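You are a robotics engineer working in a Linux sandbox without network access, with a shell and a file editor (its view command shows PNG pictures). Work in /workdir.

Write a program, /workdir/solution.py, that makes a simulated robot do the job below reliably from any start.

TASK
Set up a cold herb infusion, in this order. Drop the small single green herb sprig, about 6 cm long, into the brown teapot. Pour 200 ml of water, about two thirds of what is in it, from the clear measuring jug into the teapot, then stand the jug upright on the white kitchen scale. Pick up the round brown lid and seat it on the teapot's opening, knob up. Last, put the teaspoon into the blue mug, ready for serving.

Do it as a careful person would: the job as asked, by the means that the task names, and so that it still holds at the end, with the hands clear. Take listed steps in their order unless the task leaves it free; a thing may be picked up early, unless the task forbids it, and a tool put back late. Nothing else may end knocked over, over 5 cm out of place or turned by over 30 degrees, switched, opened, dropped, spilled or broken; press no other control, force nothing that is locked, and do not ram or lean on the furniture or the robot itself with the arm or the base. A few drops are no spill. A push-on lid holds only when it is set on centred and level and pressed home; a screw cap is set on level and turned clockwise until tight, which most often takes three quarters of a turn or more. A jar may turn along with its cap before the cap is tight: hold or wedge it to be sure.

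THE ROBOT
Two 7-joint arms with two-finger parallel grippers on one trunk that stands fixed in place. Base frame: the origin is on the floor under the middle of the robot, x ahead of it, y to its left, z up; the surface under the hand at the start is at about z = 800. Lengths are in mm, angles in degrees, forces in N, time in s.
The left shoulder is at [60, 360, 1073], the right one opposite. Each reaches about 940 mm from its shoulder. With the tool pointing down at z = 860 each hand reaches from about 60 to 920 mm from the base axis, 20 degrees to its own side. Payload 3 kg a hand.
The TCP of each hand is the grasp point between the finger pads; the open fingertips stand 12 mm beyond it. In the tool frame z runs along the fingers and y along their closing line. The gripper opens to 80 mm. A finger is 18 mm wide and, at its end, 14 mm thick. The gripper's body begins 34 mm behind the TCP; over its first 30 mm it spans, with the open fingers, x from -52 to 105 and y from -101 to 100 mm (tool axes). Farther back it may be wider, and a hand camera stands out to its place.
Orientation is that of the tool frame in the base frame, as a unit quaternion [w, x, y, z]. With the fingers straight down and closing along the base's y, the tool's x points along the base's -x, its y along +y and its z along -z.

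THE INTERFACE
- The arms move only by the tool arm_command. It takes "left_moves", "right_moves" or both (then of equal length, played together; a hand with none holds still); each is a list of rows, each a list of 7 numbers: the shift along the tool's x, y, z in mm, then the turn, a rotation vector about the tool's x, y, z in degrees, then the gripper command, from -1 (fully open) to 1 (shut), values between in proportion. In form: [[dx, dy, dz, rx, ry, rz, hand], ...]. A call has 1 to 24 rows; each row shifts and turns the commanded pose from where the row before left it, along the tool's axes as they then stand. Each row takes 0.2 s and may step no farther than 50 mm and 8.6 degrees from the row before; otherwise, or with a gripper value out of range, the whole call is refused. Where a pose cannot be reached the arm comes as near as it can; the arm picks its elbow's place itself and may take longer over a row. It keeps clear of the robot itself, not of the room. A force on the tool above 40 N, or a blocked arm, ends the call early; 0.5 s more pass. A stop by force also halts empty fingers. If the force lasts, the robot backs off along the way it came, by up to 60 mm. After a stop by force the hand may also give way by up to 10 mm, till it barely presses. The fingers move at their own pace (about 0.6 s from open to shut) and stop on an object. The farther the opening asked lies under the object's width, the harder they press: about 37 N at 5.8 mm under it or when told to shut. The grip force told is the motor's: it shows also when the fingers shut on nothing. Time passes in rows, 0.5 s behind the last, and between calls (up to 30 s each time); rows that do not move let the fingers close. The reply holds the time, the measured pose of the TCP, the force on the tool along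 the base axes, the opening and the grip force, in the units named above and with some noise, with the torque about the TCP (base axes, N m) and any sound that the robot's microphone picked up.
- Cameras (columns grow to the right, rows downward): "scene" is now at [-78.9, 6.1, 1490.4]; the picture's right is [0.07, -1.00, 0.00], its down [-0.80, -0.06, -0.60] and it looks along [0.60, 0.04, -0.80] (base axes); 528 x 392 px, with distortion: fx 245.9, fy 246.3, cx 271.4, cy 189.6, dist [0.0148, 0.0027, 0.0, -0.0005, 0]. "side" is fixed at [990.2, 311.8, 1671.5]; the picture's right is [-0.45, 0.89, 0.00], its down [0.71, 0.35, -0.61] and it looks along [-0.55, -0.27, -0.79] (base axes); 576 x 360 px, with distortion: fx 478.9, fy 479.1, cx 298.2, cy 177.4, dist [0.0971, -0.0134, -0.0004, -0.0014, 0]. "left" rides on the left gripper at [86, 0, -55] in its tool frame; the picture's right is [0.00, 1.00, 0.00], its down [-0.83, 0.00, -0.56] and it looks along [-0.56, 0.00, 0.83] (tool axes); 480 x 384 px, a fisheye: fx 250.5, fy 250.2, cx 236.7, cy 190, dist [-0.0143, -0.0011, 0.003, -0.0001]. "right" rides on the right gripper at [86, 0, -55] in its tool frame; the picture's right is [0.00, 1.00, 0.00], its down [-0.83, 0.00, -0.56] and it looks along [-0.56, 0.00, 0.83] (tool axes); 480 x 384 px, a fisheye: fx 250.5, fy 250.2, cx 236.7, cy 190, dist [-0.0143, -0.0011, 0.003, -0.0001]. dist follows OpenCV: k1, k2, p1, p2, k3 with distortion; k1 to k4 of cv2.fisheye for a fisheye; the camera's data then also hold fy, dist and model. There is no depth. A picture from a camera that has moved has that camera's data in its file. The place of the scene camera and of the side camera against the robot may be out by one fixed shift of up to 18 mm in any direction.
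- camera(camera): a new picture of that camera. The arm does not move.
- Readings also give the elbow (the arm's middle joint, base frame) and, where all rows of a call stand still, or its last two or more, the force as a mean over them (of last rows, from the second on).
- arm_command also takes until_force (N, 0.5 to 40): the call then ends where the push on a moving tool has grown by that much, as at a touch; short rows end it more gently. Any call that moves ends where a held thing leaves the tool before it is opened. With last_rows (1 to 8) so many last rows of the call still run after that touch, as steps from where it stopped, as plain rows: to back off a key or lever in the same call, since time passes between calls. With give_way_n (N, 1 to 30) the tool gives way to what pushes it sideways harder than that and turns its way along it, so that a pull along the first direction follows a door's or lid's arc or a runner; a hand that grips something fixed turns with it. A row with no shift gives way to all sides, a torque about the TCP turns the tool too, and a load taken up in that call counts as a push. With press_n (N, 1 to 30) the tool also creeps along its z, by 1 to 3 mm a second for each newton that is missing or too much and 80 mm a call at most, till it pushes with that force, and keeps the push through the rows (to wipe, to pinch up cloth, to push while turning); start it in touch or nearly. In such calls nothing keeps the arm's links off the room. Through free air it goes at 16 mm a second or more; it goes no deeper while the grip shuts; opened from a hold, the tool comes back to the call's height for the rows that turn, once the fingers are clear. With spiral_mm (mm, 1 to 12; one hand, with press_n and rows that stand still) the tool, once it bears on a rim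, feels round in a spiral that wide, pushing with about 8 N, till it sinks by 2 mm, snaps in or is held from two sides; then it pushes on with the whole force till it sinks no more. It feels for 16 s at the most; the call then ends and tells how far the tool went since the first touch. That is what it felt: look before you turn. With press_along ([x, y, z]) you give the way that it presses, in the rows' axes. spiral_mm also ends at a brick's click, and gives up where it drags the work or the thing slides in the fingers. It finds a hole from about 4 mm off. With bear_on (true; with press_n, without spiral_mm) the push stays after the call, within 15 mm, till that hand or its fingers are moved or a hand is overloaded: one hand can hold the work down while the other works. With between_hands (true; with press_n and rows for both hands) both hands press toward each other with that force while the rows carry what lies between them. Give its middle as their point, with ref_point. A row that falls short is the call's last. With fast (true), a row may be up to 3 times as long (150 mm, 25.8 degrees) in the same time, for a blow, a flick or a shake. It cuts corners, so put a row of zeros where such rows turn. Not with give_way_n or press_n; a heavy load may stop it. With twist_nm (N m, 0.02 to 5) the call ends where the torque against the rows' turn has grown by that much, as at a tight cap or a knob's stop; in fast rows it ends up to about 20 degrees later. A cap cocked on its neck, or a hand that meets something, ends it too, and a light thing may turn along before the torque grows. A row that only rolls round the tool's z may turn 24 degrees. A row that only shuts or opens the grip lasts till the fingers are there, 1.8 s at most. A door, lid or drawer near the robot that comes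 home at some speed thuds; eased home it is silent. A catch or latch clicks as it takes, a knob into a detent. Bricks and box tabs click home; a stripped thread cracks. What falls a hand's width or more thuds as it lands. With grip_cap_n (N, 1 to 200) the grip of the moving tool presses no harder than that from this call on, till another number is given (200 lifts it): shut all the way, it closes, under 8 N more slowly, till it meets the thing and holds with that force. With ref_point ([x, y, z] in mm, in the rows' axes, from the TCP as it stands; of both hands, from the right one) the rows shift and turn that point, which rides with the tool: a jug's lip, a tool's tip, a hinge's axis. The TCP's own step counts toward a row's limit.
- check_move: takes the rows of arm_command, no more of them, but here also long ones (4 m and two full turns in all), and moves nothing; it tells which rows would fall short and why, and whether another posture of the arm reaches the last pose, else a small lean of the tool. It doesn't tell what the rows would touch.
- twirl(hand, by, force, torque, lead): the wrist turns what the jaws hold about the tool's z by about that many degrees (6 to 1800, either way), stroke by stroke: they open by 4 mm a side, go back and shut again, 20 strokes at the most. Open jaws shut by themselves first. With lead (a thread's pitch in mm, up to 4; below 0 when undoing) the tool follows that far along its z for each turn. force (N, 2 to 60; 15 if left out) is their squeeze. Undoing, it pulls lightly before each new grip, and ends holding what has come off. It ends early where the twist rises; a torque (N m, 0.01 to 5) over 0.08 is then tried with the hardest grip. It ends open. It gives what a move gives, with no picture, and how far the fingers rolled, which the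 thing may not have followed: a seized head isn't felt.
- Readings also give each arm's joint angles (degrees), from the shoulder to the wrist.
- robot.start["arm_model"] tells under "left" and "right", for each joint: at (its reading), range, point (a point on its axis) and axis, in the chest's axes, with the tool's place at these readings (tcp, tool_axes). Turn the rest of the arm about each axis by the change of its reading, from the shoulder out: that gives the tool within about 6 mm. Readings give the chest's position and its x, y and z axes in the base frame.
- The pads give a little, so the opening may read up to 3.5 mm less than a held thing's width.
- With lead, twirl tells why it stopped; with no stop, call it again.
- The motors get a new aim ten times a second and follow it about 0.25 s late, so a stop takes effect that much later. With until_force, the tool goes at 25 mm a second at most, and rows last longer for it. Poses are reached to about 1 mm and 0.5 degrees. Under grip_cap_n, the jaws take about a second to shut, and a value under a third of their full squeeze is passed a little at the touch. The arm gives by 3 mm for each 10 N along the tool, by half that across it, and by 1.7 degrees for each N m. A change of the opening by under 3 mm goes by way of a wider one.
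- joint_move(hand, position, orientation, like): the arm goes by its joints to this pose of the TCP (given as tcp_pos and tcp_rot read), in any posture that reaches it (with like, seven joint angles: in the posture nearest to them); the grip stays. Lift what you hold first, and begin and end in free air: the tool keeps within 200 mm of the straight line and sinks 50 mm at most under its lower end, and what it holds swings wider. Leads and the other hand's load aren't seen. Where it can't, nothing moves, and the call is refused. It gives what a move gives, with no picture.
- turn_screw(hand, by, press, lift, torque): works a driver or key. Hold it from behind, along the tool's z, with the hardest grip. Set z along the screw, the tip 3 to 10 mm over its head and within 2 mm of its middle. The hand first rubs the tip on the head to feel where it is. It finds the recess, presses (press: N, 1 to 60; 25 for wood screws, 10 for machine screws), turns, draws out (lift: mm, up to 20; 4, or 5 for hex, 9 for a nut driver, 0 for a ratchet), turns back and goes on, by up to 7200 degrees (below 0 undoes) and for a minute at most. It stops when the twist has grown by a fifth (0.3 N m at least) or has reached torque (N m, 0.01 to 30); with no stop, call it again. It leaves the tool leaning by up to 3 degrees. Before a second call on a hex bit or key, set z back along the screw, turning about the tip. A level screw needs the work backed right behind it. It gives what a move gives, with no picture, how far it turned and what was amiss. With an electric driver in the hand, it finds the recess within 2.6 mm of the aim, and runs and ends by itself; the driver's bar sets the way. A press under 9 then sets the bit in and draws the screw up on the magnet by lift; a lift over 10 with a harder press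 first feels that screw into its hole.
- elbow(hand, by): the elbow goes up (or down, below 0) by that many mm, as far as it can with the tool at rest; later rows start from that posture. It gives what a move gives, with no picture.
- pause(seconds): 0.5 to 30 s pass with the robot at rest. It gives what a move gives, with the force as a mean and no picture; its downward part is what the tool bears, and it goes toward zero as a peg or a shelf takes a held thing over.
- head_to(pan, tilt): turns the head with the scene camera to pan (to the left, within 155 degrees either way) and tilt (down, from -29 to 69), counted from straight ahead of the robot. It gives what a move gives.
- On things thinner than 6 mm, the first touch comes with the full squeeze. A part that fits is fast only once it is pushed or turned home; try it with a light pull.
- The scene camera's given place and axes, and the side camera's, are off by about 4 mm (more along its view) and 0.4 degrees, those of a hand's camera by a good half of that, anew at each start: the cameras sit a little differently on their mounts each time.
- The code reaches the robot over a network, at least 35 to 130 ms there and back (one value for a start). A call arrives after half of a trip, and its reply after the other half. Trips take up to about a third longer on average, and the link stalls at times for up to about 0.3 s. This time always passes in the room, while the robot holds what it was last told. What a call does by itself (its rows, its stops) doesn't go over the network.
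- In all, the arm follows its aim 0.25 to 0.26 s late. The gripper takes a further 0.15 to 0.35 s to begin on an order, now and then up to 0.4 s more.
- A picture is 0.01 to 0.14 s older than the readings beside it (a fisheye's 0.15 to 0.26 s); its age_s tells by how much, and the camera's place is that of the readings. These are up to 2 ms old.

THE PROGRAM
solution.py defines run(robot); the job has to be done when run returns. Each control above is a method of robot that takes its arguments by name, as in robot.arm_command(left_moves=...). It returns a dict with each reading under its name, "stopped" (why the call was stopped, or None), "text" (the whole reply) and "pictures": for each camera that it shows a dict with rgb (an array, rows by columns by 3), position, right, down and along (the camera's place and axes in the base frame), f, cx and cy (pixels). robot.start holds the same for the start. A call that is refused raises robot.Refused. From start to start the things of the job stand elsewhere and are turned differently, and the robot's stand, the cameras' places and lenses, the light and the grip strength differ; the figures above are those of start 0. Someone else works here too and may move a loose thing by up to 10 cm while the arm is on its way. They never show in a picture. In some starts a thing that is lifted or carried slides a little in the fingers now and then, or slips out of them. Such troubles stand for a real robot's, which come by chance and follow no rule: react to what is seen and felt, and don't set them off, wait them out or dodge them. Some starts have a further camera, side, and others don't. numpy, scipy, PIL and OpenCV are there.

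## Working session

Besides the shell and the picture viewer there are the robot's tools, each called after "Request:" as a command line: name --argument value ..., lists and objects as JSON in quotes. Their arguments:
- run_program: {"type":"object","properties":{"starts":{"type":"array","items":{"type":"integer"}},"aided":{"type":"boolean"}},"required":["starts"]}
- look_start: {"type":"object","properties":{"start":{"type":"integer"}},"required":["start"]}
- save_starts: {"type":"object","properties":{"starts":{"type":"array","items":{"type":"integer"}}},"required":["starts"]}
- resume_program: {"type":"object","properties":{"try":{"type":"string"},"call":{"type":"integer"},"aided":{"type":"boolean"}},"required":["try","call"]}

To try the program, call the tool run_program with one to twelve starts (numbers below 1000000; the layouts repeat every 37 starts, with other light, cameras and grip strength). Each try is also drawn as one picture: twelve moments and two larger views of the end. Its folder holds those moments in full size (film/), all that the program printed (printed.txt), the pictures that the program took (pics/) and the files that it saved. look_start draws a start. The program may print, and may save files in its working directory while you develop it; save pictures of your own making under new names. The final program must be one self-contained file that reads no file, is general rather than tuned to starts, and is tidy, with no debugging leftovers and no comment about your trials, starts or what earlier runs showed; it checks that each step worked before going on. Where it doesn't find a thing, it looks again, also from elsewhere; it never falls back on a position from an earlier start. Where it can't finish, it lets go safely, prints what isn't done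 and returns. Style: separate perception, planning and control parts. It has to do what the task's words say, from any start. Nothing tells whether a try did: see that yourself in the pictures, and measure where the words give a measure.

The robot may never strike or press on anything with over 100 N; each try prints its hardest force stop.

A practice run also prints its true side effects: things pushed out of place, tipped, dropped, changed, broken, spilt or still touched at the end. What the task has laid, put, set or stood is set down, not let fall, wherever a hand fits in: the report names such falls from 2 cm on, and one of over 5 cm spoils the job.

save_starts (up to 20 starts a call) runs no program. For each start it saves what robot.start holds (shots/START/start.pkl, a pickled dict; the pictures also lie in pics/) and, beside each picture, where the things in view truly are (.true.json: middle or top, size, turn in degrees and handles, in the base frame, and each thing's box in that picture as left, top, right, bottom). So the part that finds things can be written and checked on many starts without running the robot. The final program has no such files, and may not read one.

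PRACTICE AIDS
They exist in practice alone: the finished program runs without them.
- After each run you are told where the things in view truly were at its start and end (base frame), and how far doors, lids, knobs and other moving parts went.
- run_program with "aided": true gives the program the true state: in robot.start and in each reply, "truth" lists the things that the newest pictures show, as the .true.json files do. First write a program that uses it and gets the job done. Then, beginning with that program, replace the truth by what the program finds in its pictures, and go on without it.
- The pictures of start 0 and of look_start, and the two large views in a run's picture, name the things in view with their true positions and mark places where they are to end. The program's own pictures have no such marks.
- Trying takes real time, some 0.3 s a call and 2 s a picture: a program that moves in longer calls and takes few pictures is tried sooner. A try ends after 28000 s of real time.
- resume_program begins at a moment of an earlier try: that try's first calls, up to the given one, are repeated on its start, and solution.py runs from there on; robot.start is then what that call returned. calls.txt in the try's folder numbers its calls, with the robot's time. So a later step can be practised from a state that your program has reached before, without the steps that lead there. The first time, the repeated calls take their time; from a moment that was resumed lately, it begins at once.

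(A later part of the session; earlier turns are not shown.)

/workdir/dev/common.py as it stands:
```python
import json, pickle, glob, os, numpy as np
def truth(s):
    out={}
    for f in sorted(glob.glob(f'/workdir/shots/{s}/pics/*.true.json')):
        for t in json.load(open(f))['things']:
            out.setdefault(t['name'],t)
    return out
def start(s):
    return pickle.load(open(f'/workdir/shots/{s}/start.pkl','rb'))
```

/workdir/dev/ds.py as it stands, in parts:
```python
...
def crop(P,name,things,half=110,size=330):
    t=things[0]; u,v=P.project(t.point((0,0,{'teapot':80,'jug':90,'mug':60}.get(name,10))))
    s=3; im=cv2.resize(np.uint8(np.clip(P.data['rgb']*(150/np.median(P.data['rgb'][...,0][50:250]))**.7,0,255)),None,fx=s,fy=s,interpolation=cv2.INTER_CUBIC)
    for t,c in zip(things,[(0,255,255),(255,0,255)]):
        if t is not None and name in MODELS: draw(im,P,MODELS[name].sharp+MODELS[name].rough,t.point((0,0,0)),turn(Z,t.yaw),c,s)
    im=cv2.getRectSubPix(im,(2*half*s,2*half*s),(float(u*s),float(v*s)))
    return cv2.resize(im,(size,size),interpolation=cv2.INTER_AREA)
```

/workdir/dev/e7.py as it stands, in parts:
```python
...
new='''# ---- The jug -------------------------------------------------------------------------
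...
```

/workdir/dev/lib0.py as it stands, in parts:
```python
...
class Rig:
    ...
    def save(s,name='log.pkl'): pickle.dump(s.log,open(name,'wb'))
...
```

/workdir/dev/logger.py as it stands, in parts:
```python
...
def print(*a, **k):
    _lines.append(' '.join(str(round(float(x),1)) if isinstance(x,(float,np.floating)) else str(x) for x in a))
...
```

```bash
cd /workdir/dev; sed -n 1,400p src/c_planning.py
```

```text
# ======================================================================================
# Planning
# ======================================================================================

TRAVEL_Z = TABLE_Z + 200        # TCP height at which the fingers pass over all of the job's things
ELBOW_STRAIGHT = 27.0           # reading of the fourth joint at full stretch
GOOD_MARGIN, LEAST_MARGIN = 18.0, 2.0   # distance from the joint limits
DEXTERITY_DEGREES = 500.0       # turns the arm's manipulability into such a distance
TIP_GAP = 2.2                   # the fingertips close this far above the table
EDGE_ROOM = 160.0               # things are best carried this far in from the table's edge


class Chain:
    """Kinematics of one arm. Like the robot, it follows a path with the least joint motion."""

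    def __init__(self, model, chest, chest_axes):
        self.zero = np.array(model["at"])
        self.limits = np.array(model["range"])
        self.limits[3, 0] = ELBOW_STRAIGHT
        self.points = np.array(model["point"]) @ chest_axes + chest
        axes = np.array(model["axis"]) @ chest_axes
        self.axes = axes / np.linalg.norm(axes, axis=1, keepdims=True)
        self.tcp = np.array(model["tcp"]) @ chest_axes + chest
        self.tool = (np.array(model["tool_axes"]) @ chest_axes).T

    def forward(self, joints):
        """TCP position, tool axes and each joint's point and axis, for postures (n, 7)."""
        rotation, shift = np.tile(np.eye(3), (len(joints), 1, 1)), np.zeros((len(joints), 3))
        points, axes = [], []
        for point, axis, angle in zip(self.points, self.axes, (joints - self.zero).T):
            points.append(rotation @ point + shift)
            axes.append(rotation @ axis)
            rotation = rotation @ Rotation.from_rotvec(angle[:, None] * axis, degrees=True).as_matrix()
            shift = points[-1] - rotation @ point
        return rotation @ self.tcp + shift, rotation @ self.tool, np.stack(points, 1), np.stack(axes, 1)

    def follow(self, joints, poses):
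        """Tracks paths (n, m, 7). Returns each path's least distance from a joint limit or a singular
        posture (negative if it is out of reach), the joints' points at every pose, and the last postures."""
        joints = np.tile(np.asarray(joints, float), (len(poses), 1))
        margin, trace = np.full(len(poses), np.inf), []
        for goal, goal_axes in zip(poses[..., :3].swapaxes(0, 1), tool_axes(poses).swapaxes(0, 1)):
            for _ in range(3):
                tcp, tool, points, axes = self.forward(joints)
                twist = Rotation.from_matrix(goal_axes @ tool.swapaxes(1, 2)).as_rotvec()
                error = np.hstack([(goal - tcp) / 1000, twist])
                jacobian = np.concatenate([np.cross(axes, (tcp[:, None] - points) / 1000), axes], 2)
                gram = jacobian.swapaxes(1, 2) @ jacobian + 1e-4 * np.eye(6)
                step = (jacobian @ np.linalg.solve(gram, error[..., None]))[..., 0]
                joints += np.clip(np.degrees(step), -25, 25)
            room = np.minimum(joints - self.limits[:, 0], self.limits[:, 1] - joints).min(1)
            room = np.minimum(room, DEXTERITY_DEGREES * np.sqrt(np.linalg.det(gram)))
            missed = np.linalg.norm(goal - tcp, axis=1)
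            margin = np.minimum(margin, np.where(missed > 10, np.minimum(room, -missed), room))
            trace.append(points)
        return margin, np.stack(trace, 1), joints


HAND_BODY = np.vstack([
    grid_points((-21, 0, 21), np.linspace(-101, 101, 15), (-35,)),
    grid_points((-24, 24), np.linspace(-93, 93, 10), (-51,)),
    grid_points((-27, 27), np.linspace(-103, 103, 11), (-68,)),
    grid_points((-29, 29), np.linspace(-91, 91, 8), (-89,)),
    grid_points((-32, 32), np.linspace(-104, 104, 9), (-110,)),
    grid_points((-18, 0, 18), (-103, 103), (-50, -68, -88, -110)),
    grid_points((-52,), (-18, 0, 18), (-46, -82)),
    grid_points((55,), (0,), (-78,)),
    grid_points((76, 94, 110), (-18, 0, 18), (-52, -80)),
    *[48 * heading(np.arange(0, 360, 45)) + z * Z for z in (-140, -165, -190, -215, -240)],
])
JUG_BODY = np.vstack([
    *[np.interp(z, (0, JUG_HEIGHT), (JUG_FOOT, JUG_RIM)) * heading(np.arange(0, 360, 20)) + z * Z
      for z in np.linspace(0, JUG_HEIGHT, 6)],
    25 * heading(np.arange(0, 360, 45)),
    [JUG_LIP, (0, 0, 0), (100, 0, 30), (101, 0, 55), (101, 0, 80), (101, 0, 105), (100, 0, 130)],
])


def finger_points(opening):
    return np.vstack([grid_points((-9, 9), (-opening / 2 - out, opening / 2 + out), (z,))
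                      for out, z in ((14, FINGERTIP), (17, -6), (27, -25))])


def foot_points(name):
    """Points round a thing's foot, in its own axes."""
    return np.vstack([radius * heading(np.arange(0, 360, 45)) + (along, across, 0)
                      for along, across, radius, *_ in BULK[name]])


class Obstacles:
    """Distances to the known things and to the clutter. The room under an overhang counts as taken, unless
    reach_under is set."""

    def __init__(self, things, clutter, reach_under=False):
        self.things, self.clutter = things, clutter
        self.cylinders = [(*thing.point((along, across, height)), radius,
                           thing.z + underside[0] if underside and reach_under else -np.inf)
                          for name, thing in things.items()
                          for along, across, radius, height, *underside in BULK[name]]

    def distance(self, points):
        points = points.astype(np.float32)
        nearest = self.clutter.distance(points)
        for x, y, top, radius, bottom in np.float32(self.cylinders):
            beside = np.hypot(points[..., 0] - x, points[..., 1] - y) - radius
            beyond = np.maximum(points[..., 2] - top, bottom - points[..., 2])
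            apart = np.hypot(np.maximum(beside, 0), np.maximum(beyond, 0))
            nearest = np.minimum(nearest, apart + np.minimum(np.maximum(beside, beyond), 0))
        return nearest

    def edge_risk(self, places):
        """How near places are to the table's edge: 1 over it, 0 where a thing that falls would stay on the table."""
        return np.maximum(1 - (np.asarray(places)[..., 0] - self.clutter.table_edge) / EDGE_ROOM, 0)

    def clearance(self, poses, points):
        """Least distance of points that ride with the tool, (k, 3) or (n, k, 3), on paths (n, m, 7)."""
        points = np.broadcast_to(points, (len(poses), *np.shape(points)[-2:]))
        least = []
        for batch in np.array_split(np.arange(len(poses)), 1 + len(poses) // 40):
            placed = points[batch, None] @ tool_axes(poses[batch]).swapaxes(-1, -2) + poses[batch, :, None, :3]
            least.append(self.distance(placed).min(axis=(1, 2)))
        return np.concatenate(least)


Rating = namedtuple("Rating", "margin clearance")


def rate(arm, paths, obstacles, opening):
    """Joint margin and clearance of the arm on each path (n, keys, 7), starting where it is now. A path that
    is out of reach has no clearance."""
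    paths = np.asarray(paths)
    poses = subdivide(np.concatenate([np.tile(arm.aim, (len(paths), 1, 1)), paths], 1), 60, 20)
    margin, joints, _ = arm.chain.follow(arm.joints, poses)
    clearance = np.full(len(paths), -np.inf)
    ok = margin >= LEAST_MARGIN
    if ok.any():
        poses, wrist, elbow = poses[ok], joints[ok][:, :, 5], joints[ok][:, :, 3]
        forearm = np.stack([wrist + share * (elbow - wrist) for share in (0, 0.25, 0.5)], 2)
        lowest = (poses[..., 2:3] + tool_axes(poses)[..., 2, :] @ HAND_BODY.T).min(axis=(1, 2))
        clearance[ok] = np.min([obstacles.clearance(poses, np.vstack([HAND_BODY, finger_points(opening)])),
                                obstacles.distance(forearm).min(axis=(1, 2)) - 80,
                                2 * (lowest - TABLE_Z)], axis=0)
    return Rating(margin, clearance)


def rate_with_load(arm, paths, obstacles, opening, holds, body, carried):
    """Like rate, also for the held thing's body between the keys given by the slice carried."""
    paths = np.array(paths)
    margin, clearance = rate(arm, paths, obstacles, opening)
    ok = np.isfinite(clearance)
    if ok.any():
        points = np.array([(body - hold.place) @ hold.axes for hold in holds])[ok]
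        room = obstacles.clearance(subdivide(paths[ok, carried], 30, 15), points)
        clearance[ok] = np.minimum(clearance[ok], 2 * room)     # a load is meant to come close to its goal
    return Rating(margin, clearance)


def merit(rating, good_clearance):
    """At most 2, for a path with plenty of room; it falls ever faster as room runs out."""
    shortfall = (np.clip(1 - rating.margin / GOOD_MARGIN, 0, None) ** 2 / 2
                 + np.clip(1 - rating.clearance / good_clearance, 0, None) ** 2 * 2)
    return 2 - shortfall


def best_of(options, merits, rating):
    """The option of most merit among those that are in reach and touch nothing, or None."""
    merits = np.where(rating.clearance > 0, merits, -np.inf)
    return options[np.argmax(merits)] if np.isfinite(merits.max()) else None


def spins_like(spin, period=360):
    """All spins that equal the given one, up to the period, and that a wrist might reach."""
    return np.arange((spin + 290) % period - 290, 290, period)


def held_pose(place, axes, hold, near_spin):
    """Tool pose that puts a held thing at place with the given axes."""
    tool = axes @ hold.axes
    return make_pose(place + axes @ hold.place, spin_of(tool, near_spin), tool)


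# ---- Looking -------------------------------------------------------------------------

def viewpoint(target, distance, spin):
    """Pose from which the hand camera sees the target from nearly above, in the free middle of its picture."""
    axes = turn(Z, spin) @ turn(Y, 12) @ DOWN
    sight = turn(Z, spin) @ turn(Y, -8) @ -Z
    return make_pose(target - distance * sight - axes @ HAND_CAMERA, spin, axes)


def table_lookout(thing, spin):
    return viewpoint(thing.point((0, 0, 0)), 290, spin)


def jug_lookout(jug, spin):
    return viewpoint(jug.point((0, 0, 100)), 265, spin)


def pot_lookout(pot, spin, beyond=52.0):
    """Pose from which the camera sees the whole mouth; the hand stands beyond it by enough to look past the lid."""
    return make_pose(np.array([pot.x, pot.y, TRAVEL_Z + 15]) + beyond * heading(spin), spin)


def mug_lookout(mug, spin):
    """Pose from which the camera sees the mug beside the held spoon."""
    return make_pose(np.array([mug.x, mug.y, TRAVEL_Z + 50]) + 45 * heading(spin) + 85 * heading(spin + 90), spin)


def rim_lookout(mug, spin):
    return viewpoint(mug.point((0, 0, MUG_HEIGHT)), 260, spin)


def display_lookout(scale, spin):
    return viewpoint(scale.point(DISPLAY_MIDDLE), 270, spin)


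def plan_spin(arm, obstacles, path, near, unlike=None):
    """The spin with which the arm has most room on path(spin); preferably near one spin and unlike another."""
    spins = np.arange(-180, 181, 15)
    paths = np.array([path(spin) for spin in spins])
    rating = rate(arm, paths, obstacles, arm.opening if arm.load else arm.asked_opening)
    merits = merit(rating, 40) - np.abs(spins - near) / 3000
    if arm.load:
        merits -= 0.2 * obstacles.edge_risk(paths[:, 0]) ** 2
    if unlike is not None:
        merits -= 0.5 * (np.abs(wrap(spins - unlike)) < 60)
    return best_of(spins, merits, rating)


# ---- Grasping and setting aside ------------------------------------------------------

SPRIG_OPENING, RAKE_OPENING = 54.0, 12.0
FAIR_GRASP = 0.4        # a grasp of the sprig with less merit is apt to miss
RAKE_SLANTS = ((0, 0), (0, 15), (0, 30), (0, 45), (180, 0), (180, -15), (180, -25))     # spin from the stroke, pitch

Grasp = namedtuple("Grasp", "arm way opening merit margin clearance hidden")
Rake = namedtuple("Rake", "arm way")


def way_in(pose, sideways=False):
    """The poses down to a grasp. At the third the hand looks once more, and from the fourth it feels its way.
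    Sideways, a leaning hand gets under an overhang."""
    look, near = shifted(pose, 60 * Z), shifted(pose, 20 * Z)
    if sideways:
        ahead = tool_axes(pose)[:, 2] * (1, 1, 0)
        look, near = shifted(pose, 35 * Z - 70 * ahead / np.linalg.norm(ahead)), shifted(pose, 6 * Z)
    return [at_height(look, TRAVEL_Z + 30), at_height(look, TRAVEL_Z - 20), look, near, pose]


def blocked_view(obstacles, ways):
    """For each way in, how far (0 to 1) the obstacles cut into the hand's last look at the thing."""
    cameras = ways[:, 2, :3] + tool_axes(ways[:, 2]) @ HAND_CAMERA
    shares = np.linspace(0.2, 0.8, 7)[:, None]
    sights = cameras + shares[..., None] * (ways[:, -1, :3] - cameras)
    return np.clip(1 - obstacles.distance(sights) / (LID_RADIUS * shares), 0, 1).max(0)


def low_grip(spot, pitch, spin, gap):
    """Tool pose with the fingertips astride a spot of the table, leaning by pitch about their closing line."""
    axes = turn(Z, spin) @ turn(Y, pitch) @ DOWN
    depth = -(finger_points(0) @ axes[2]).min()
    return make_pose(spot - 8 * axes[:, 2] * (1, 1, 0) + (depth + gap) * Z, spin, axes)


def better_grasp(grasps):
    return max(filter(None, grasps), key=lambda grasp: grasp.merit, default=None)


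def best_way_in(arm, obstacles, options, opening, good_clearance, sideways):
    """The arm's best of the options (pose, penalty). One that it has tried before counts for less."""
    ways = np.array([way_in(pose, sideways) for pose, _ in options])
    obstacles = Obstacles(obstacles.things, obstacles.clutter, reach_under=sideways)
    rating = rate(arm, subdivide(ways, 15, 20) if sideways else ways, obstacles, opening)
    hidden, poses = blocked_view(obstacles, ways), ways[:, -1]
    repeats = sum(np.abs(poses - pose).max(1) < 25 for pose in arm.tried)
    effort = np.abs(poses[:, 3] - arm.aim[3]) / 3000 + np.linalg.norm(poses[:, :3] - arm.chain.points[0], axis=1) / 5000
    merits = (merit(rating, good_clearance) - [penalty for _, penalty in options]
              - 0.6 * hidden - 0.3 * repeats - 0.2 * sideways - effort)
    k = best_of(range(len(ways)), merits, rating)
    if k is None:
        return None
    return Grasp(arm, ways[k], opening, merits[k], rating.margin[k], rating.clearance[k], hidden[k] > 0.5)


def best_grasp(arms, obstacles, options, opening, good_clearance=22.0):
    """The best of the options for any of the arms, from above if there is room for that."""
    grasp = better_grasp(best_way_in(arm, obstacles, options, opening, good_clearance, False) for arm in arms)
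    leaning = [(pose, penalty) for pose, penalty in options if np.linalg.norm(pose[4:]) > 25]
    if not leaning or grasp and grasp.clearance > 8:
        return grasp
    return better_grasp([grasp, *(best_way_in(arm, obstacles, leaning, opening, good_clearance, True) for arm in arms)])


def plan_sprig_grasp(arms, obstacles, sprig):
    """Best upright, square to the stem and at its middle. Leaning fingertips are low only at one corner and may
    climb onto a leaf, and fingers that shut nearly along the stem may flick it away: these are for tight places."""
    grasp = None
    for places, skews, opening in (((0,), (-15, 0, 15), SPRIG_OPENING),
                                   ((0,), (-75, -60, -45, -30, 30, 45, 60, 75, 90), 76),
                                   ((-14, 14), (-30, 0, 30), SPRIG_OPENING)):
        options = [(low_grip(sprig.point((along, 0, 0)), pitch, spin, 0 if pitch else TIP_GAP),
                    (skew / 70) ** 2 + (abs(skew) > 45) + 0.7 * (pitch != 0) + (pitch / 120) ** 2 + abs(along) / 30)
                   for along, skew, pitch in product(places, skews, range(-45, 46, 15))
                   for spin in spins_like(sprig.yaw + skew, 180)]
        grasp = better_grasp([grasp, best_grasp(arms, obstacles, options, opening)])
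        if grasp and grasp.merit > 1.7:
            break
    return grasp


def room_for_sprig(obstacles, spots, yaw):
    """The clearance of an upright hand that takes the sprig at each spot, about square to its stem."""
    poses = np.array([[make_pose(spot + FINGERTIP * Z, yaw + skew)]
                      for spot in spots for skew in (-30, 0, 30, 150, 180, 210)])
    return obstacles.clearance(poses, np.vstack([HAND_BODY, finger_points(SPRIG_OPENING)])).reshape(-1, 6).max(1)


def useful_strokes(obstacles, sprig, azimuth):
    """The best stroke and the best short one that draw the sprig towards the azimuth, each as its length and
    the room that it gains. The sprig ends square to the stroke."""
    lengths = np.arange(0, 161, 10)
    spots = sprig.point((0, 0, 0)) + lengths[:, None] * heading(azimuth)
    gaps = obstacles.distance(spots + 5 * Z)
    passable = (gaps > min(gaps[0] - 1, 30)) & (spots[:, 0] > min(obstacles.clutter.table_edge + 50, sprig.x - 1))
    before, after = room_for_sprig(obstacles, spots[:1], sprig.yaw), room_for_sprig(obstacles, spots, azimuth + 90)
    gains = np.minimum(after, 25) - before - 10 * obstacles.edge_risk(spots) - lengths / 40
    gains *= np.logical_and.accumulate(passable)
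    return {(lengths[k], gains[k]) for k in (3 + np.argmax(gains[3:]), 3 + np.argmax(gains[3:6])) if gains[k] > 10}


def plan_sprig_rake(arms, obstacles, sprig):
    """A way that sets the fingertips down behind the sprig, or on it, and draws it over the table into the open."""
    obstacles = Obstacles(obstacles.things, obstacles.clutter, reach_under=True)
    ways, bonuses = [], []
    for azimuth in range(0, 360, 15):
        along = heading(azimuth)
        lengthwise = abs(along @ heading(sprig.yaw))
        for (length, gain), behind, (facing, pitch) in product(useful_strokes(obstacles, sprig, azimuth),
                                                               (24, 14, 4), RAKE_SLANTS):
            spot = sprig.point((0, 0, 0)) - behind * (1 + 0.7 * lengthwise) * along
            for spin in spins_like(azimuth + facing):
                start = low_grip(spot, pitch, spin, 0.5 if pitch else TIP_GAP)
                near = shifted(start, 30 * Z + abs(pitch) / 3 * along)
                end = shifted(start, (length + behind - 10) * along)
                outside = shifted(near, abs(pitch) * along)
                ways.append([*way_in(outside)[:2], outside, near, start, end, at_height(end, TRAVEL_Z)])
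                bonuses.append(gain / 60 + behind / 25 - 0.3 * lengthwise)
    if not ways:
        return None
    rating = Rating(*np.hstack([rate(arm, subdivide(np.array(ways), 25, 20), obstacles, RAKE_OPENING) for arm in arms]))
    return best_of([Rake(arm, way) for arm in arms for way in ways], merit(rating, 16) + bonuses * len(arms), rating)


def lid_grip(lid, spin, pitch=0):
    """Tool pose with the fingertips astride the lid's knob."""
    axes = turn(Z, spin) @ turn(Y, pitch) @ DOWN
    return make_pose(lid.point((0, 0, LID_HEIGHT - 2)) - 5 * axes[:, 2] * (1, 1, 0), spin, axes)


def plan_lid_grasp(arms, obstacles, lid):
    """An upright grasp, from which the lid can be seated."""
    return best_grasp(arms, obstacles, [(lid_grip(lid, spin), 0) for spin in range(-210, 211, 15)], opening=44)


def plan_lid_shift(arms, obstacles, lid):
    """Any grasp that lifts the lid out of a tight place."""
    options = [(lid_grip(lid, spin, pitch), (pitch / 80) ** 2)
               for spin, pitch in product(range(-210, 211, 15), range(-45, 46, 15))]
    return best_grasp(arms, obstacles, options, opening=38)


def plan_lift(arm, obstacles, hold):
    """Poses that take the held thing up, and in from the table's edge as far as the table is free."""
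    inward = min(EDGE_ROOM * obstacles.edge_risk(arm.aim), 100)
    shifts = [np.array([share * inward, share * inward * aside, 30]) for share in (0, 0.5, 1) for aside in (0, -1, 1)]
    paths = np.array([[arm.aim, pose, at_height(pose, TRAVEL_Z + 25)] for pose in map(shifted, [arm.aim] * 9, shifts)])
    rating = rate_with_load(arm, paths, obstacles, arm.opening, [hold] * 9, foot_points(arm.load.name), slice(3))
    below = obstacles.distance(paths[:, 1, :3] * (1, 1, 0) + (TABLE_Z + 5) * Z)
    free = (rating.clearance > 25) & (rating.margin > 5) & (below > 45)
    costs = obstacles.edge_risk(paths[:, 1]) + np.abs(paths[:, 1, 1] - arm.aim[1]) / 1000
    return paths[np.argmin(np.where(free, costs, np.inf)), 1:]       # the first goes straight up


def free_spots(obstacles, spots, bonus=0.0):
    """The spots, put on the table and sorted by how much bare and free room is round them."""
    spots = spots * (1, 1, 0) + TABLE_Z * Z
    room, bare = obstacles.distance(spots + 5 * Z), obstacles.clutter.bare_radius(spots)
    appeal = np.minimum(room, 150) + 3 * np.minimum(bare, 70) + bonus
    usable = (room > JUG_FOOT + 8) & (spots[:, 0] > obstacles.clutter.table_edge + 80)
    return spots[usable][np.argsort(-appeal[usable])]


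def spots_aside(arm, obstacles, thing, keep_away=False):
    """Free spots on the arm's side of the table, best near the thing or best well away from it."""
    edge, side = obstacles.clutter.table_edge, np.sign(arm.home[1])
    spots = grid_points(edge + np.arange(100, 301, 25), side * np.arange(-75, 451, 25), (TABLE_Z,))
    apart = np.linalg.norm(spots - thing.point((0, 0, 0)), axis=1)
    bonus = 3 * np.minimum(apart, 200) * keep_away - 0.15 * apart - 100 * obstacles.edge_risk(spots)
    return free_spots(obstacles, spots, bonus)
```

```bash
cd /workdir/dev; cat q9.py; echo ------; cat q10.py; echo ------; cat rp.py; echo -----; cat logger.py; ls ../runs | tail -30; ls ../runs/046*
```

```text
exec(open('rp.py').read())
def F(run,n): return next(f for f in files(run) if os.path.basename(f).startswith('%03d'%n))
for run,a,b,t in(('046_start228',332,336,(609,-123,-116)),('046_start228',372,376,(609,-123,-116)),('046_start228',286,290,(609,-123,-116)),('046_start237',270,275,(652,-307,-88)),('046_start237',311,315,(652,-307,-88))):
    s=locate('spoon',[load(F(run,a),30)],Thing(*t)); P=load(F(run,b),30); M=Matcher(MODELS['spoon'],[P],800.)
    r=M.settle(s[:3]); print(run,b,np.round(s),np.round(r[0]),round(r[1],2),'false',[round(float(M.settle((s.x+dx,s.y+dy,s.yaw))[1]),2) for dx,dy in((30,0),(-30,0),(50,20),(-50,-20),(0,45),(0,-45),(20,40),(-20,-40))])
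# in-mug check
def scores(picture,mug):
    out=[]
    leans, azimuths = grid_points((24, 28, 32), np.arange(0, 360, 2), (0,))[:, :2].T
    axes = Rotation.from_euler("yz", np.column_stack([leans - 90, azimuths]), degrees=True).as_matrix()
    free=np.abs(wrap(azimuths - mug.yaw)) > 18
    for offs,rads in(((0,),(4,)),((0,),(4,2)),((-6,0,6),(4,2))):
        out.append(max(outline_fit([tube("steel", [(45, 0, r), (66, 0, r)], 10)],[picture],mug.point((0,0,66))+12.5*heading(azimuths)+o*heading(azimuths+90),axes,1.2,.35)[free].max() for o in offs for r in rads))
    return out
pos,neg=[],[]
for d in sorted(glob.glob('../runs/046_*')+glob.glob('../runs/04[01]_*')):
    run=os.path.basename(d)
    if run[-3:] in('221','226','227'): continue
    Fs=files(run); mug=locate('mug',[load(f) for f in surveys(run)[0][4::2]])
    for f in Fs[-30:]:
        z=posof(f)[2]
        if 'right' in f and np.hypot(*(posof(f)[:2]-mug[:2]))<120 and 1045<z<1090:
            P=load(f,70 if z>1065 else 6); m=locate('mug',[P],mug)
            if m: (pos if z>1065 else neg).append(scores(P,m))
            if z>1065 and (not m or pos[-1][0]<.55): print(run,f[-13:],m and np.round(pos[-1],2))
print(len(pos),np.sort(pos,0)[:4].T.round(2)); print(len(neg),np.sort(neg,0)[-4:].T.round(2))
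------
exec(open('rp.py').read())
from common import start
run='046_start228'; S=surveys(run); Ps=[load(f) for f in S[5]]
known=locate_all([load(f) for f in S[0][::2]],{}); k={n:known[n] for n in('teapot','scale')}; k['jug']=Thing(530,450,-134,818); k['lid']=k['teapot']._replace(z=909)
T=locate_all(Ps[::2],k); C=Clutter(Ps,T); print({n:np.round(t).tolist() for n,t in T.items()},C.table_edge)
R=type('R',(),dict(start=start(6)))(); arms=[Arm(R,s) for s in('left','right')]
def go(a,*keys):
    m,_,j=a.chain.follow(a.joints,subdivide(np.array([[a.aim,*keys]]),30,10)); a.aim=keys[-1]; a.reading=dict(a.reading); a.reading[a.side+'_joint angles']=j[0]; print(np.round(keys[-1]),m.round(),j[0].round(),'elbow',_[0,-1,3].round(),'wrist',_[0,-1,5].round())
for a in arms: a.aim=a.home; a.reading=dict(a.reading); a.reading[a.side+'_joint angles']=a.home_joints
O=Obstacles({n:t for n,t in T.items() if n!='spoon'},C); sp=T['spoon']
for a in arms:
    g=plan_spoon_shift([a],O,sp); print(a.side,np.round(g.way[-1]),g[3:])
g=plan_spoon_grasp(arms[1:],O,sp); print(np.round(g.way[-1]),g[3:])
a=arms[0]; g=plan_spoon_shift([a],O,sp); go(a,*g.way); back=turn(Z,-sp.yaw); hold=Hold(back@(a.aim[:3]-sp.point((0,0,0))),back@tool_axes(a.aim)); a.load=Load('spoon',a.aim,5,30)
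go(a,g.way[2]); go(a,*plan_lift(a,O,hold)); r=plan_rest(a,O,hold,arms[1],spoon_grip,None); go(a,at_height(r,1040)); go(a,r); print(a.chain.limits.T)
------
# replay helpers: pictures of a final-build run
import json,glob,os,re,sys,time,pickle
from PIL import Image
for f in ('a_geometry','b_perception','c_planning','d_control'): exec(open(f'/workdir/dev/{os.environ.get("SRC","src")}/{f}.py').read())
MOUNT=np.array([[0,1,0],[-.83,0,-.56],[-.56,0,.83]]); MOUNT/=np.linalg.norm(MOUNT,axis=1,keepdims=True)
def load(f,opening=80):
    d=json.load(open(f[:-4]+'.json')); d['rgb']=np.array(Image.open(f).convert('RGB'))
    A=Rotation.from_matrix(np.array([d['right'],d['down'],d['along']]).T@MOUNT).as_matrix()
    p=Picture(d,make_pose(np.array(d['position'])-A@HAND_CAMERA,spin_of(A,0),A),opening); p.file=os.path.basename(f); return p
def posof(f):
    d=json.load(open(f[:-4]+'.json')); A=np.array([d['right'],d['down'],d['along']]).T@MOUNT; return np.array(d['position'])-A@HAND_CAMERA
def files(run): return sorted([f for f in glob.glob(f'/workdir/runs/{run}/pics/*.png') if re.search('(left|right).png',f)],key=lambda f:int(os.path.basename(f).split('_')[0]))
def surveys(run):
    F=files(run); P=np.array([posof(f) for f in F]); out=[]
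    want=[(x+d,s*y,SURVEY_Z) for s in(1,-1) for x,y,l in ((490,290,16),(680,170,0)) for d in(0,60)]
    i=0
    while i<len(F):
        if np.linalg.norm(P[i]-want[0])<6:
            g=[F[i]];j=i
            for w in want[1:]:
                k=next((k for k in range(j+1,min(j+5,len(F))) if np.linalg.norm(P[k]-w)<6),None)
                if k is None: break
                g.append(F[k]);j=k
            if len(g)==8: out.append(g); i=j
        i+=1
    return out
-----

# ---- development only: logs pictures and events
import pickle as _pickle, sys as _sys, builtins as _bi
_run = run
_lines = []
def print(*a, **k):
    _lines.append(' '.join(str(round(float(x),1)) if isinstance(x,(float,np.floating)) else str(x) for x in a))
_NAMES={'marjoram sprig':'sprig','teapot':'teapot','measuring jug':'jug','teapot lid':'lid','teaspoon':'spoon','mug':'mug','kitchen scale pan':'scale'}
class _Spy:
    def __init__(s, robot):
        s._r = robot; s.start = robot.start; s.Refused = robot.Refused; s.log = []; s.last = robot.start; s.n = 0; s.trace=[]
        s._note(robot.start,'start')
    def _note(s, r, name):
        if 'TRUE' not in globals(): globals()['TRUE']={}
        for t in r.get('truth') or []:
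            if t['name'] in _NAMES: TRUE[t['name']] = t
        if 'time' in r:
            s.last = r
            s.trace.append((s.n,name,_sys._getframe(2).f_code.co_name,{k:v for k,v in r.items() if k not in('pictures','truth','arm_model','text')},{_NAMES[t['name']]:t for t in r.get('truth') or [] if t['name'] in _NAMES}))
            for k in r:
                if 'sound' in k or 'hear' in k or 'micro' in k: print('  [%d] %s: %s'%(s.n,k,r[k]))
            if r.get('stopped') and 'as was asked' not in r['stopped']: print('  [%d] %s'%(s.n,r['stopped'][:90]))
    def __getattr__(s, name):
        f = getattr(s._r, name)
        def call(**k):
            s.n += 1
            r = f(**k); s._note(r,name)
            if name == 'camera':
                fr = _sys._getframe(1); tags = []
                while fr and len(tags) < 5:
                    tags.append(fr.f_code.co_name + (':'+fr.f_locals['name'] if isinstance(fr.f_locals.get('name'),str) else '')); fr = fr.f_back
                d = dict(r['pictures'][k['camera']]); d.update(cam=k['camera'], tags=tags, call=s.n, truth={_NAMES[n]:t for n,t in TRUE.items()}, seen=[_NAMES[t['name']] for t in r.get('truth') or [] if t['name'] in _NAMES],
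                    read={a:b for a,b in s.last.items() if a not in('pictures','truth','text','arm_model')})
                s.log.append(d)
            return r
        return call
def run(robot):
    spy = _Spy(robot)
    try: _run(spy)
    finally:
        _pickle.dump(spy.log, open('log.pkl','wb')); _pickle.dump(spy.trace, open('trace.pkl','wb'))
        open('out.txt','w').write('\n'.join(_lines)+'\n')
        _bi.print(' | '.join(l for l in _lines if not l.startswith(('#','  [')))[-globals().get("TAIL",600):])
def _wrap(name, show):
    f = globals()[name]
    def g(*a, **k):
        r = f(*a, **k); print('#', name, show(r, a) if r is not None else None); return r
    globals()[name] = g
_wrap('plan_pours', lambda r, a: [(np.round(p.start[[0,1,3]]).astype(int).tolist(), int(p.yaw), round(p.margin), round(p.clearance)) for p in r[:1]])
_wrap('best_route', lambda r, a: 'az%.0f spin%.0f lift%.0f %s' % (np.degrees(np.arctan2(*r.hold.place[1::-1])), r.hold.spin, r.stances[1,2]-800, np.round(r.stances[[0,4,-1]][:,[0,1,3]]).astype(int).tolist()))
_wrap('plan_rest', lambda r, a: np.round(r))
_wrap('best_grasp', lambda r, a: '%s %s m%.2f c%.0f' % (r.arm.side, np.round(r.way[-1]), r.merit, r.clearance))
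_wrap('lid_slip', lambda r, a: r.round(1))
_cf = BothHands.can_follow
def _c(self, way):
    r = _cf(self, way); print('# can_follow' if r else 'CANNOT follow', way[-1][3]); return r
BothHands.can_follow = _c
_touch = Arm.touch
def _t(self, pose, **k):
    r = _touch(self, pose, **k); print('# touch', _sys._getframe(1).f_code.co_name, r, self.aim[2] - pose[2]); return r
Arm.touch = _t
_grasp = Arm.grasp
def _g(self, name, **k):
    _grasp(self, name, **k); print('# grasp', name, self.opening, self.reading[self.side + '_grip_force'])
Arm.grasp = _g
_wrap('plan_sprig_rake', lambda r, a: '%s %s -> %s' % (r.arm.side, np.round(r.way[4]), np.round(r.way[5][:2])))
041_start248
041_start255
041_start258
042_start1
042_start22
042_start34
042_start4
043_start34
043_start4
044_start21
044_start6
045_start21
046_start228
046_start229
046_start230
046_start231
046_start234
046_start235
046_start236
046_start237
046_start263
046_start264
046_start317
046_start330
047_start229
047_start230
047_start234
047_start235
047_start264
047_start330
../runs/046_start228:
calls.txt
film
film.png
pics
printed.txt
solution.py

../runs/046_start229:
calls.txt
film
film.png
pics
printed.txt
solution.py

../runs/046_start230:
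calls.txt
film
film.png
pics
printed.txt
solution.py

../runs/046_start231:
calls.txt
film
film.png
pics
printed.txt
solution.py

../runs/046_start234:
calls.txt
film
film.png
pics
printed.txt
solution.py

../runs/046_start235:
calls.txt
film
film.png
pics
printed.txt
solution.py

../runs/046_start236:
calls.txt
film
film.png
pics
printed.txt
solution.py

../runs/046_start237:
calls.txt
film
film.png
pics
printed.txt
solution.py

../runs/046_start263:
calls.txt
film
film.png
pics
printed.txt
solution.py

../runs/046_start264:
calls.txt
film
film.png
pics
printed.txt
solution.py

../runs/046_start317:
calls.txt
film
film.png
pics
printed.txt
solution.py

../runs/046_start330:
calls.txt
film
film.png
pics
printed.txt
solution.py
```

```bash
cd /workdir/dev; ls ../runs/046_start229/film; python3 - <<'E'
from PIL import Image
import glob
for f in sorted(glob.glob('/workdir/runs/046_start229/film/*')): print(f, Image.open(f).size)
print(Image.open('/workdir/runs/046_start229/film.png').size)
E
sed -n 400,500p src/c_planning.py
```

```text
00_0s.png
01_23s.png
02_55s.png
03_79s.png
04_103s.png
05_137s.png
06_193s.png
07_240s.png
08_301s.png
09_375s.png
10_467s.png
11_551s.png
/workdir/runs/046_start229/film/00_0s.png (640, 400)
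/workdir/runs/046_start229/film/01_23s.png (640, 400)
/workdir/runs/046_start229/film/02_55s.png (640, 400)
/workdir/runs/046_start229/film/03_79s.png (640, 400)
/workdir/runs/046_start229/film/04_103s.png (640, 400)
/workdir/runs/046_start229/film/05_137s.png (640, 400)
/workdir/runs/046_start229/film/06_193s.png (640, 400)
/workdir/runs/046_start229/film/07_240s.png (640, 400)
/workdir/runs/046_start229/film/08_301s.png (640, 400)
/workdir/runs/046_start229/film/09_375s.png (640, 400)
/workdir/runs/046_start229/film/10_467s.png (640, 400)
/workdir/runs/046_start229/film/11_551s.png (640, 400)
(1280, 1000)


def plan_rest(arm, obstacles, hold, taker, grip, avoid):
    """Pose that sets the held thing down on a free part of the table, where the taker has room for its grip.
    That is nearby, unless there is a thing to avoid."""
    spots = spots_aside(taker, obstacles, avoid or Thing(*arm.aim[:2]), keep_away=avoid is not None)
    paths, regrasps = [], []
    for spot, yaw in product(spots[:32], range(0, 360, 30)):
        rest = held_pose(spot, turn(Z, yaw), hold, arm.aim[3])
        paths.append([arm.aim, at_height(rest, arm.aim[2]), rest])
        regrasps.append([taker.home, *way_in(grip(Thing(*spot[:2], yaw), yaw - 180))])
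    if not paths:
        return None
    rests, holds = np.array(paths)[:, -1], [hold] * len(paths)
    rating = Rating(*np.minimum(rate_with_load(arm, paths, obstacles, 44, holds, foot_points(arm.load.name), slice(3)),
                                rate(taker, regrasps, obstacles, 44)))
    merits = merit(rating, 50) + np.minimum(rating.margin, 12) / 12 - 0.7 * obstacles.edge_risk(rests)
    return best_of(rests, merits, rating)


# ---- The jug -------------------------------------------------------------------------
# The left hand pinches the jug's wall, far above the water. To lift the jug and pour, the right hand also
# clamps the top of the handle from the side; either grip can bear the jug alone. One hand by itself lifts
# the jug no higher than its way needs.
# A stance is a vector of 5: the middle of the jug's foot, its yaw, which is not wrapped, and its tilt.

CARRY_Z = TABLE_Z + POT_HEIGHT + 35     # height of the jug's foot on its way to the teapot
WRIST_ROOM = 120.0
LIFTS = (12.0, 32.0, 55.0, CARRY_Z - TABLE_Z)
FLOW = -heading(-14.0)                  # in the jug's axes; off the spout by enough to lift the camera clear
TILT_AXIS = np.cross(Z, FLOW)
LIP_BEHIND = 10.0                       # the lip stays this far behind the middle of the mouth,
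POUR_TILTS = (0.0, 20.0, 40.0, 55.0, 65.0, 76.0)
LIP_ABOVE = (177.0, 132.0, 78.0, 42.0, 29.0, 22.0)          # and this high over it at those tilts

# What stays in a tipped jug depends only on the tilt. With 200 of its 300 ml gone, the jug weighs 260 g.
FINAL_TILT, FINAL_WEIGHT, GRAMS_PER_DEGREE, WEIGHT_TOLERANCE = 73.9, 260, 13.0, 15


def standing(jug):
    return np.array([jug.x, jug.y, jug.z, jug.yaw, 0.0])


def raised(stance, z):
    return np.r_[stance[:2], z, stance[3:]]


def with_room(obstacles, stances):
    """Those of the stances at which the standing jug touches nothing."""
    return [stance for stance in stances if obstacles.distance(Thing(*stance[[0, 1, 3, 2]]).point(JUG_BODY)).min() > 8]


def on_scale(scale, yaw):
    return np.r_[scale.point(PAN_MIDDLE), yaw, 0.0]


def pouring(pot, yaw, tilt):
    """The jug tipped by tilt with its lip over the teapot's mouth."""
    lip = pot.point((0, 0, POT_HEIGHT + np.interp(tilt, POUR_TILTS, LIP_ABOVE)))
    return np.r_[lip - turn(Z, yaw) @ (LIP_BEHIND * FLOW + turn(TILT_AXIS, tilt) @ JUG_LIP), yaw, tilt]


def short_of_pouring(pot, yaw):
    """Here the left camera sees the teapot's mouth past the jug's glass."""
    offset = 65 * heading(POUR_PINCH.spin) + 2.2 * POUR_PINCH.place * (1, 1, 0)
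    return np.r_[np.array([pot.x, pot.y, CARRY_Z]) + turn(Z, yaw) @ offset, yaw, 0.0]


def pouring_way(start, pot, yaw):
    return np.array([start, raised(start, CARRY_Z), short_of_pouring(pot, yaw),
                     *(pouring(pot, yaw, tilt) for tilt in POUR_TILTS)])


class JugHold(namedtuple("JugHold", "place axes spin opening entry")):
    """A hold of the jug, with the hand's spin at a yaw of 0, and the opening and the distance with which the
    fingers slide in."""

    def poses(self, stances):
        """The tool's poses for stances (..., 5)."""
        flat = np.reshape(stances, (-1, 5))
        tilts, which = np.unique(flat[:, 4], return_inverse=True)
        poses = np.array([held_pose(0, turn(TILT_AXIS, tilt), self, self.spin) for tilt in tilts])[which]
        poses[:, :3] = flat[:, :3] + Rotation.from_euler("z", flat[:, 3:4], degrees=True).apply(poses[:, :3])
        poses[:, 3] += flat[:, 3]
        return poses.reshape(*np.shape(stances)[:-1], 7)

    def approach(self, stance):
        """The way to the standing jug: down at a distance from the other arm's wrist, and in along the fingers."""
        grasp = self.poses(stance)
        away = backed_off(grasp, WRIST_ROOM)
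        return [at_height(away, TRAVEL_Z + 90), at_height(away, TRAVEL_Z), backed_off(grasp, self.entry), grasp]

    def as_taken(self, pose, stance):
        """The hold that a hand at this pose really has of the standing jug."""
        back = turn(Z, -stance[3])
        return self._replace(place=back @ (pose[:3] - stance[:3]), axes=back @ tool_axes(pose))


def wall_pinch(azimuth, spin):
    """A pinch of the wall at an azimuth from the handle; the spin is square to that."""
    axes = turn(heading(azimuth + 90), JUG_WALL_SLOPE) @ turn(Z, spin) @ DOWN
```

```bash
cd /workdir/dev; sed -i "s/^g=plan_spoon_grasp(arms\[1:\],O,sp); print.*$//" q10.py; time python3 q10.py 2>&1 | tail -30; cat ../runs/046_start228/printed.txt
```

```text
{'teapot': [645.0, 52.0, -1.0, 800.0], 'jug': [530, 450, -134, 818], 'lid': [645.0, 52.0, -1.0, 909.0], 'mug': [448.0, -174.0, 33.0, 800.0], 'scale': [507.0, 451.0, -0.0, 800.0], 'spoon': [615.0, -104.0, 242.0, 800.0]} 372.58255
left [623. -88. 814.  62.   0.   0.   0.] (np.float64(1.7785086690439582), np.float64(12.429084461453101), np.float64(16.47600555419922), np.False_)
right [623. -88. 814.  62.   0.   0.   0.] (np.float64(1.8439786232008486), np.float64(42.27439988376818), np.float64(16.47600555419922), np.False_)
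[623. -88. 814.  62.   0.   0.   0.] [12.] [ 30.  50.  11.  83. -11.  48. 107.] elbow [ 307.  201. 1216.] wrist [ 560.  -26. 1021.]
[623. -88. 874.  62.   0.   0.   0.] [13.] [ 29.  44.  12.  84. -10.  53. 106.] elbow [ 294.  210. 1245.] wrist [ 560.  -27. 1081.]
[ 623.  -88. 1025.   62.    0.    0.    0.] [13.] [ 29.  34.  14.  77.  -8.  70. 105.] elbow [ 265.  226. 1289.] wrist [ 558.  -29. 1232.]
[ 523. -268. 1040.  -90.    0.    0.    0.] [13.] [ 40.  57.  35.  40. -29.  88. -28.] elbow [ 262.  130. 1187.] wrist [ 481. -191. 1247.]
[ 523. -268.  814.  -90.    0.    0.    0.] [20.] [ 36.  68.  32.  56. -33.  64. -24.] elbow [ 291.  136. 1128.] wrist [ 486. -188. 1021.]
[[-164.  -99. -164.   27. -164.  -33. -209.]
 [ 164.   99.  164.  174.  164.  179.  119.]]
The scale shows 263 g: about 197 ml have left the jug.
Setback: the spoon is no longer in the hand.
Setback: the spoon is no longer where it was.
Setback: the left arm stopped (it falls short of its pose).
While putting a thing back: the left arm stopped (it falls short of its pose).
Stopping: cannot find the spoon. Not done: the teaspoon into the mug.
real	0m11.894s
user	0m11.582s
sys	0m0.446s
```

```bash
cd /workdir/dev; python3 - <<'E'
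from PIL import Image, ImageDraw
import glob
R=sorted(glob.glob('/workdir/runs/046_*'))
S=Image.new('RGB',(640*3,400*4))
for i,r in enumerate(R):
    im=Image.open(r+'/film.png').convert('RGB').crop((0,600,640,1000))
    ImageDraw.Draw(im).text((300,5),r[-3:],fill='red')
    S.paste(im,(640*(i%3),400*(i//3)))
S.save('v.png')
E
grep -n -i "short" ../runs/046_start228/calls.txt | head; sed -n 375,392p ../runs/046_start228/calls.txt | cut -c1-260
```

```text
375 621.3 s pause
376 621.4 s camera
377 623.7 s arm_command
378 624.8 s pause
379 624.9 s camera
380 626.6 s arm_command
381 627.7 s pause
382 627.8 s camera
383 630.2 s arm_command
384 635.8 s arm_command
385 637.6 s arm_command
386 638.7 s pause
387 638.8 s camera
388 641.0 s arm_command
389 645.8 s arm_command
390 646.9 s pause
391 647.0 s camera
392 649.7 s arm_command
```

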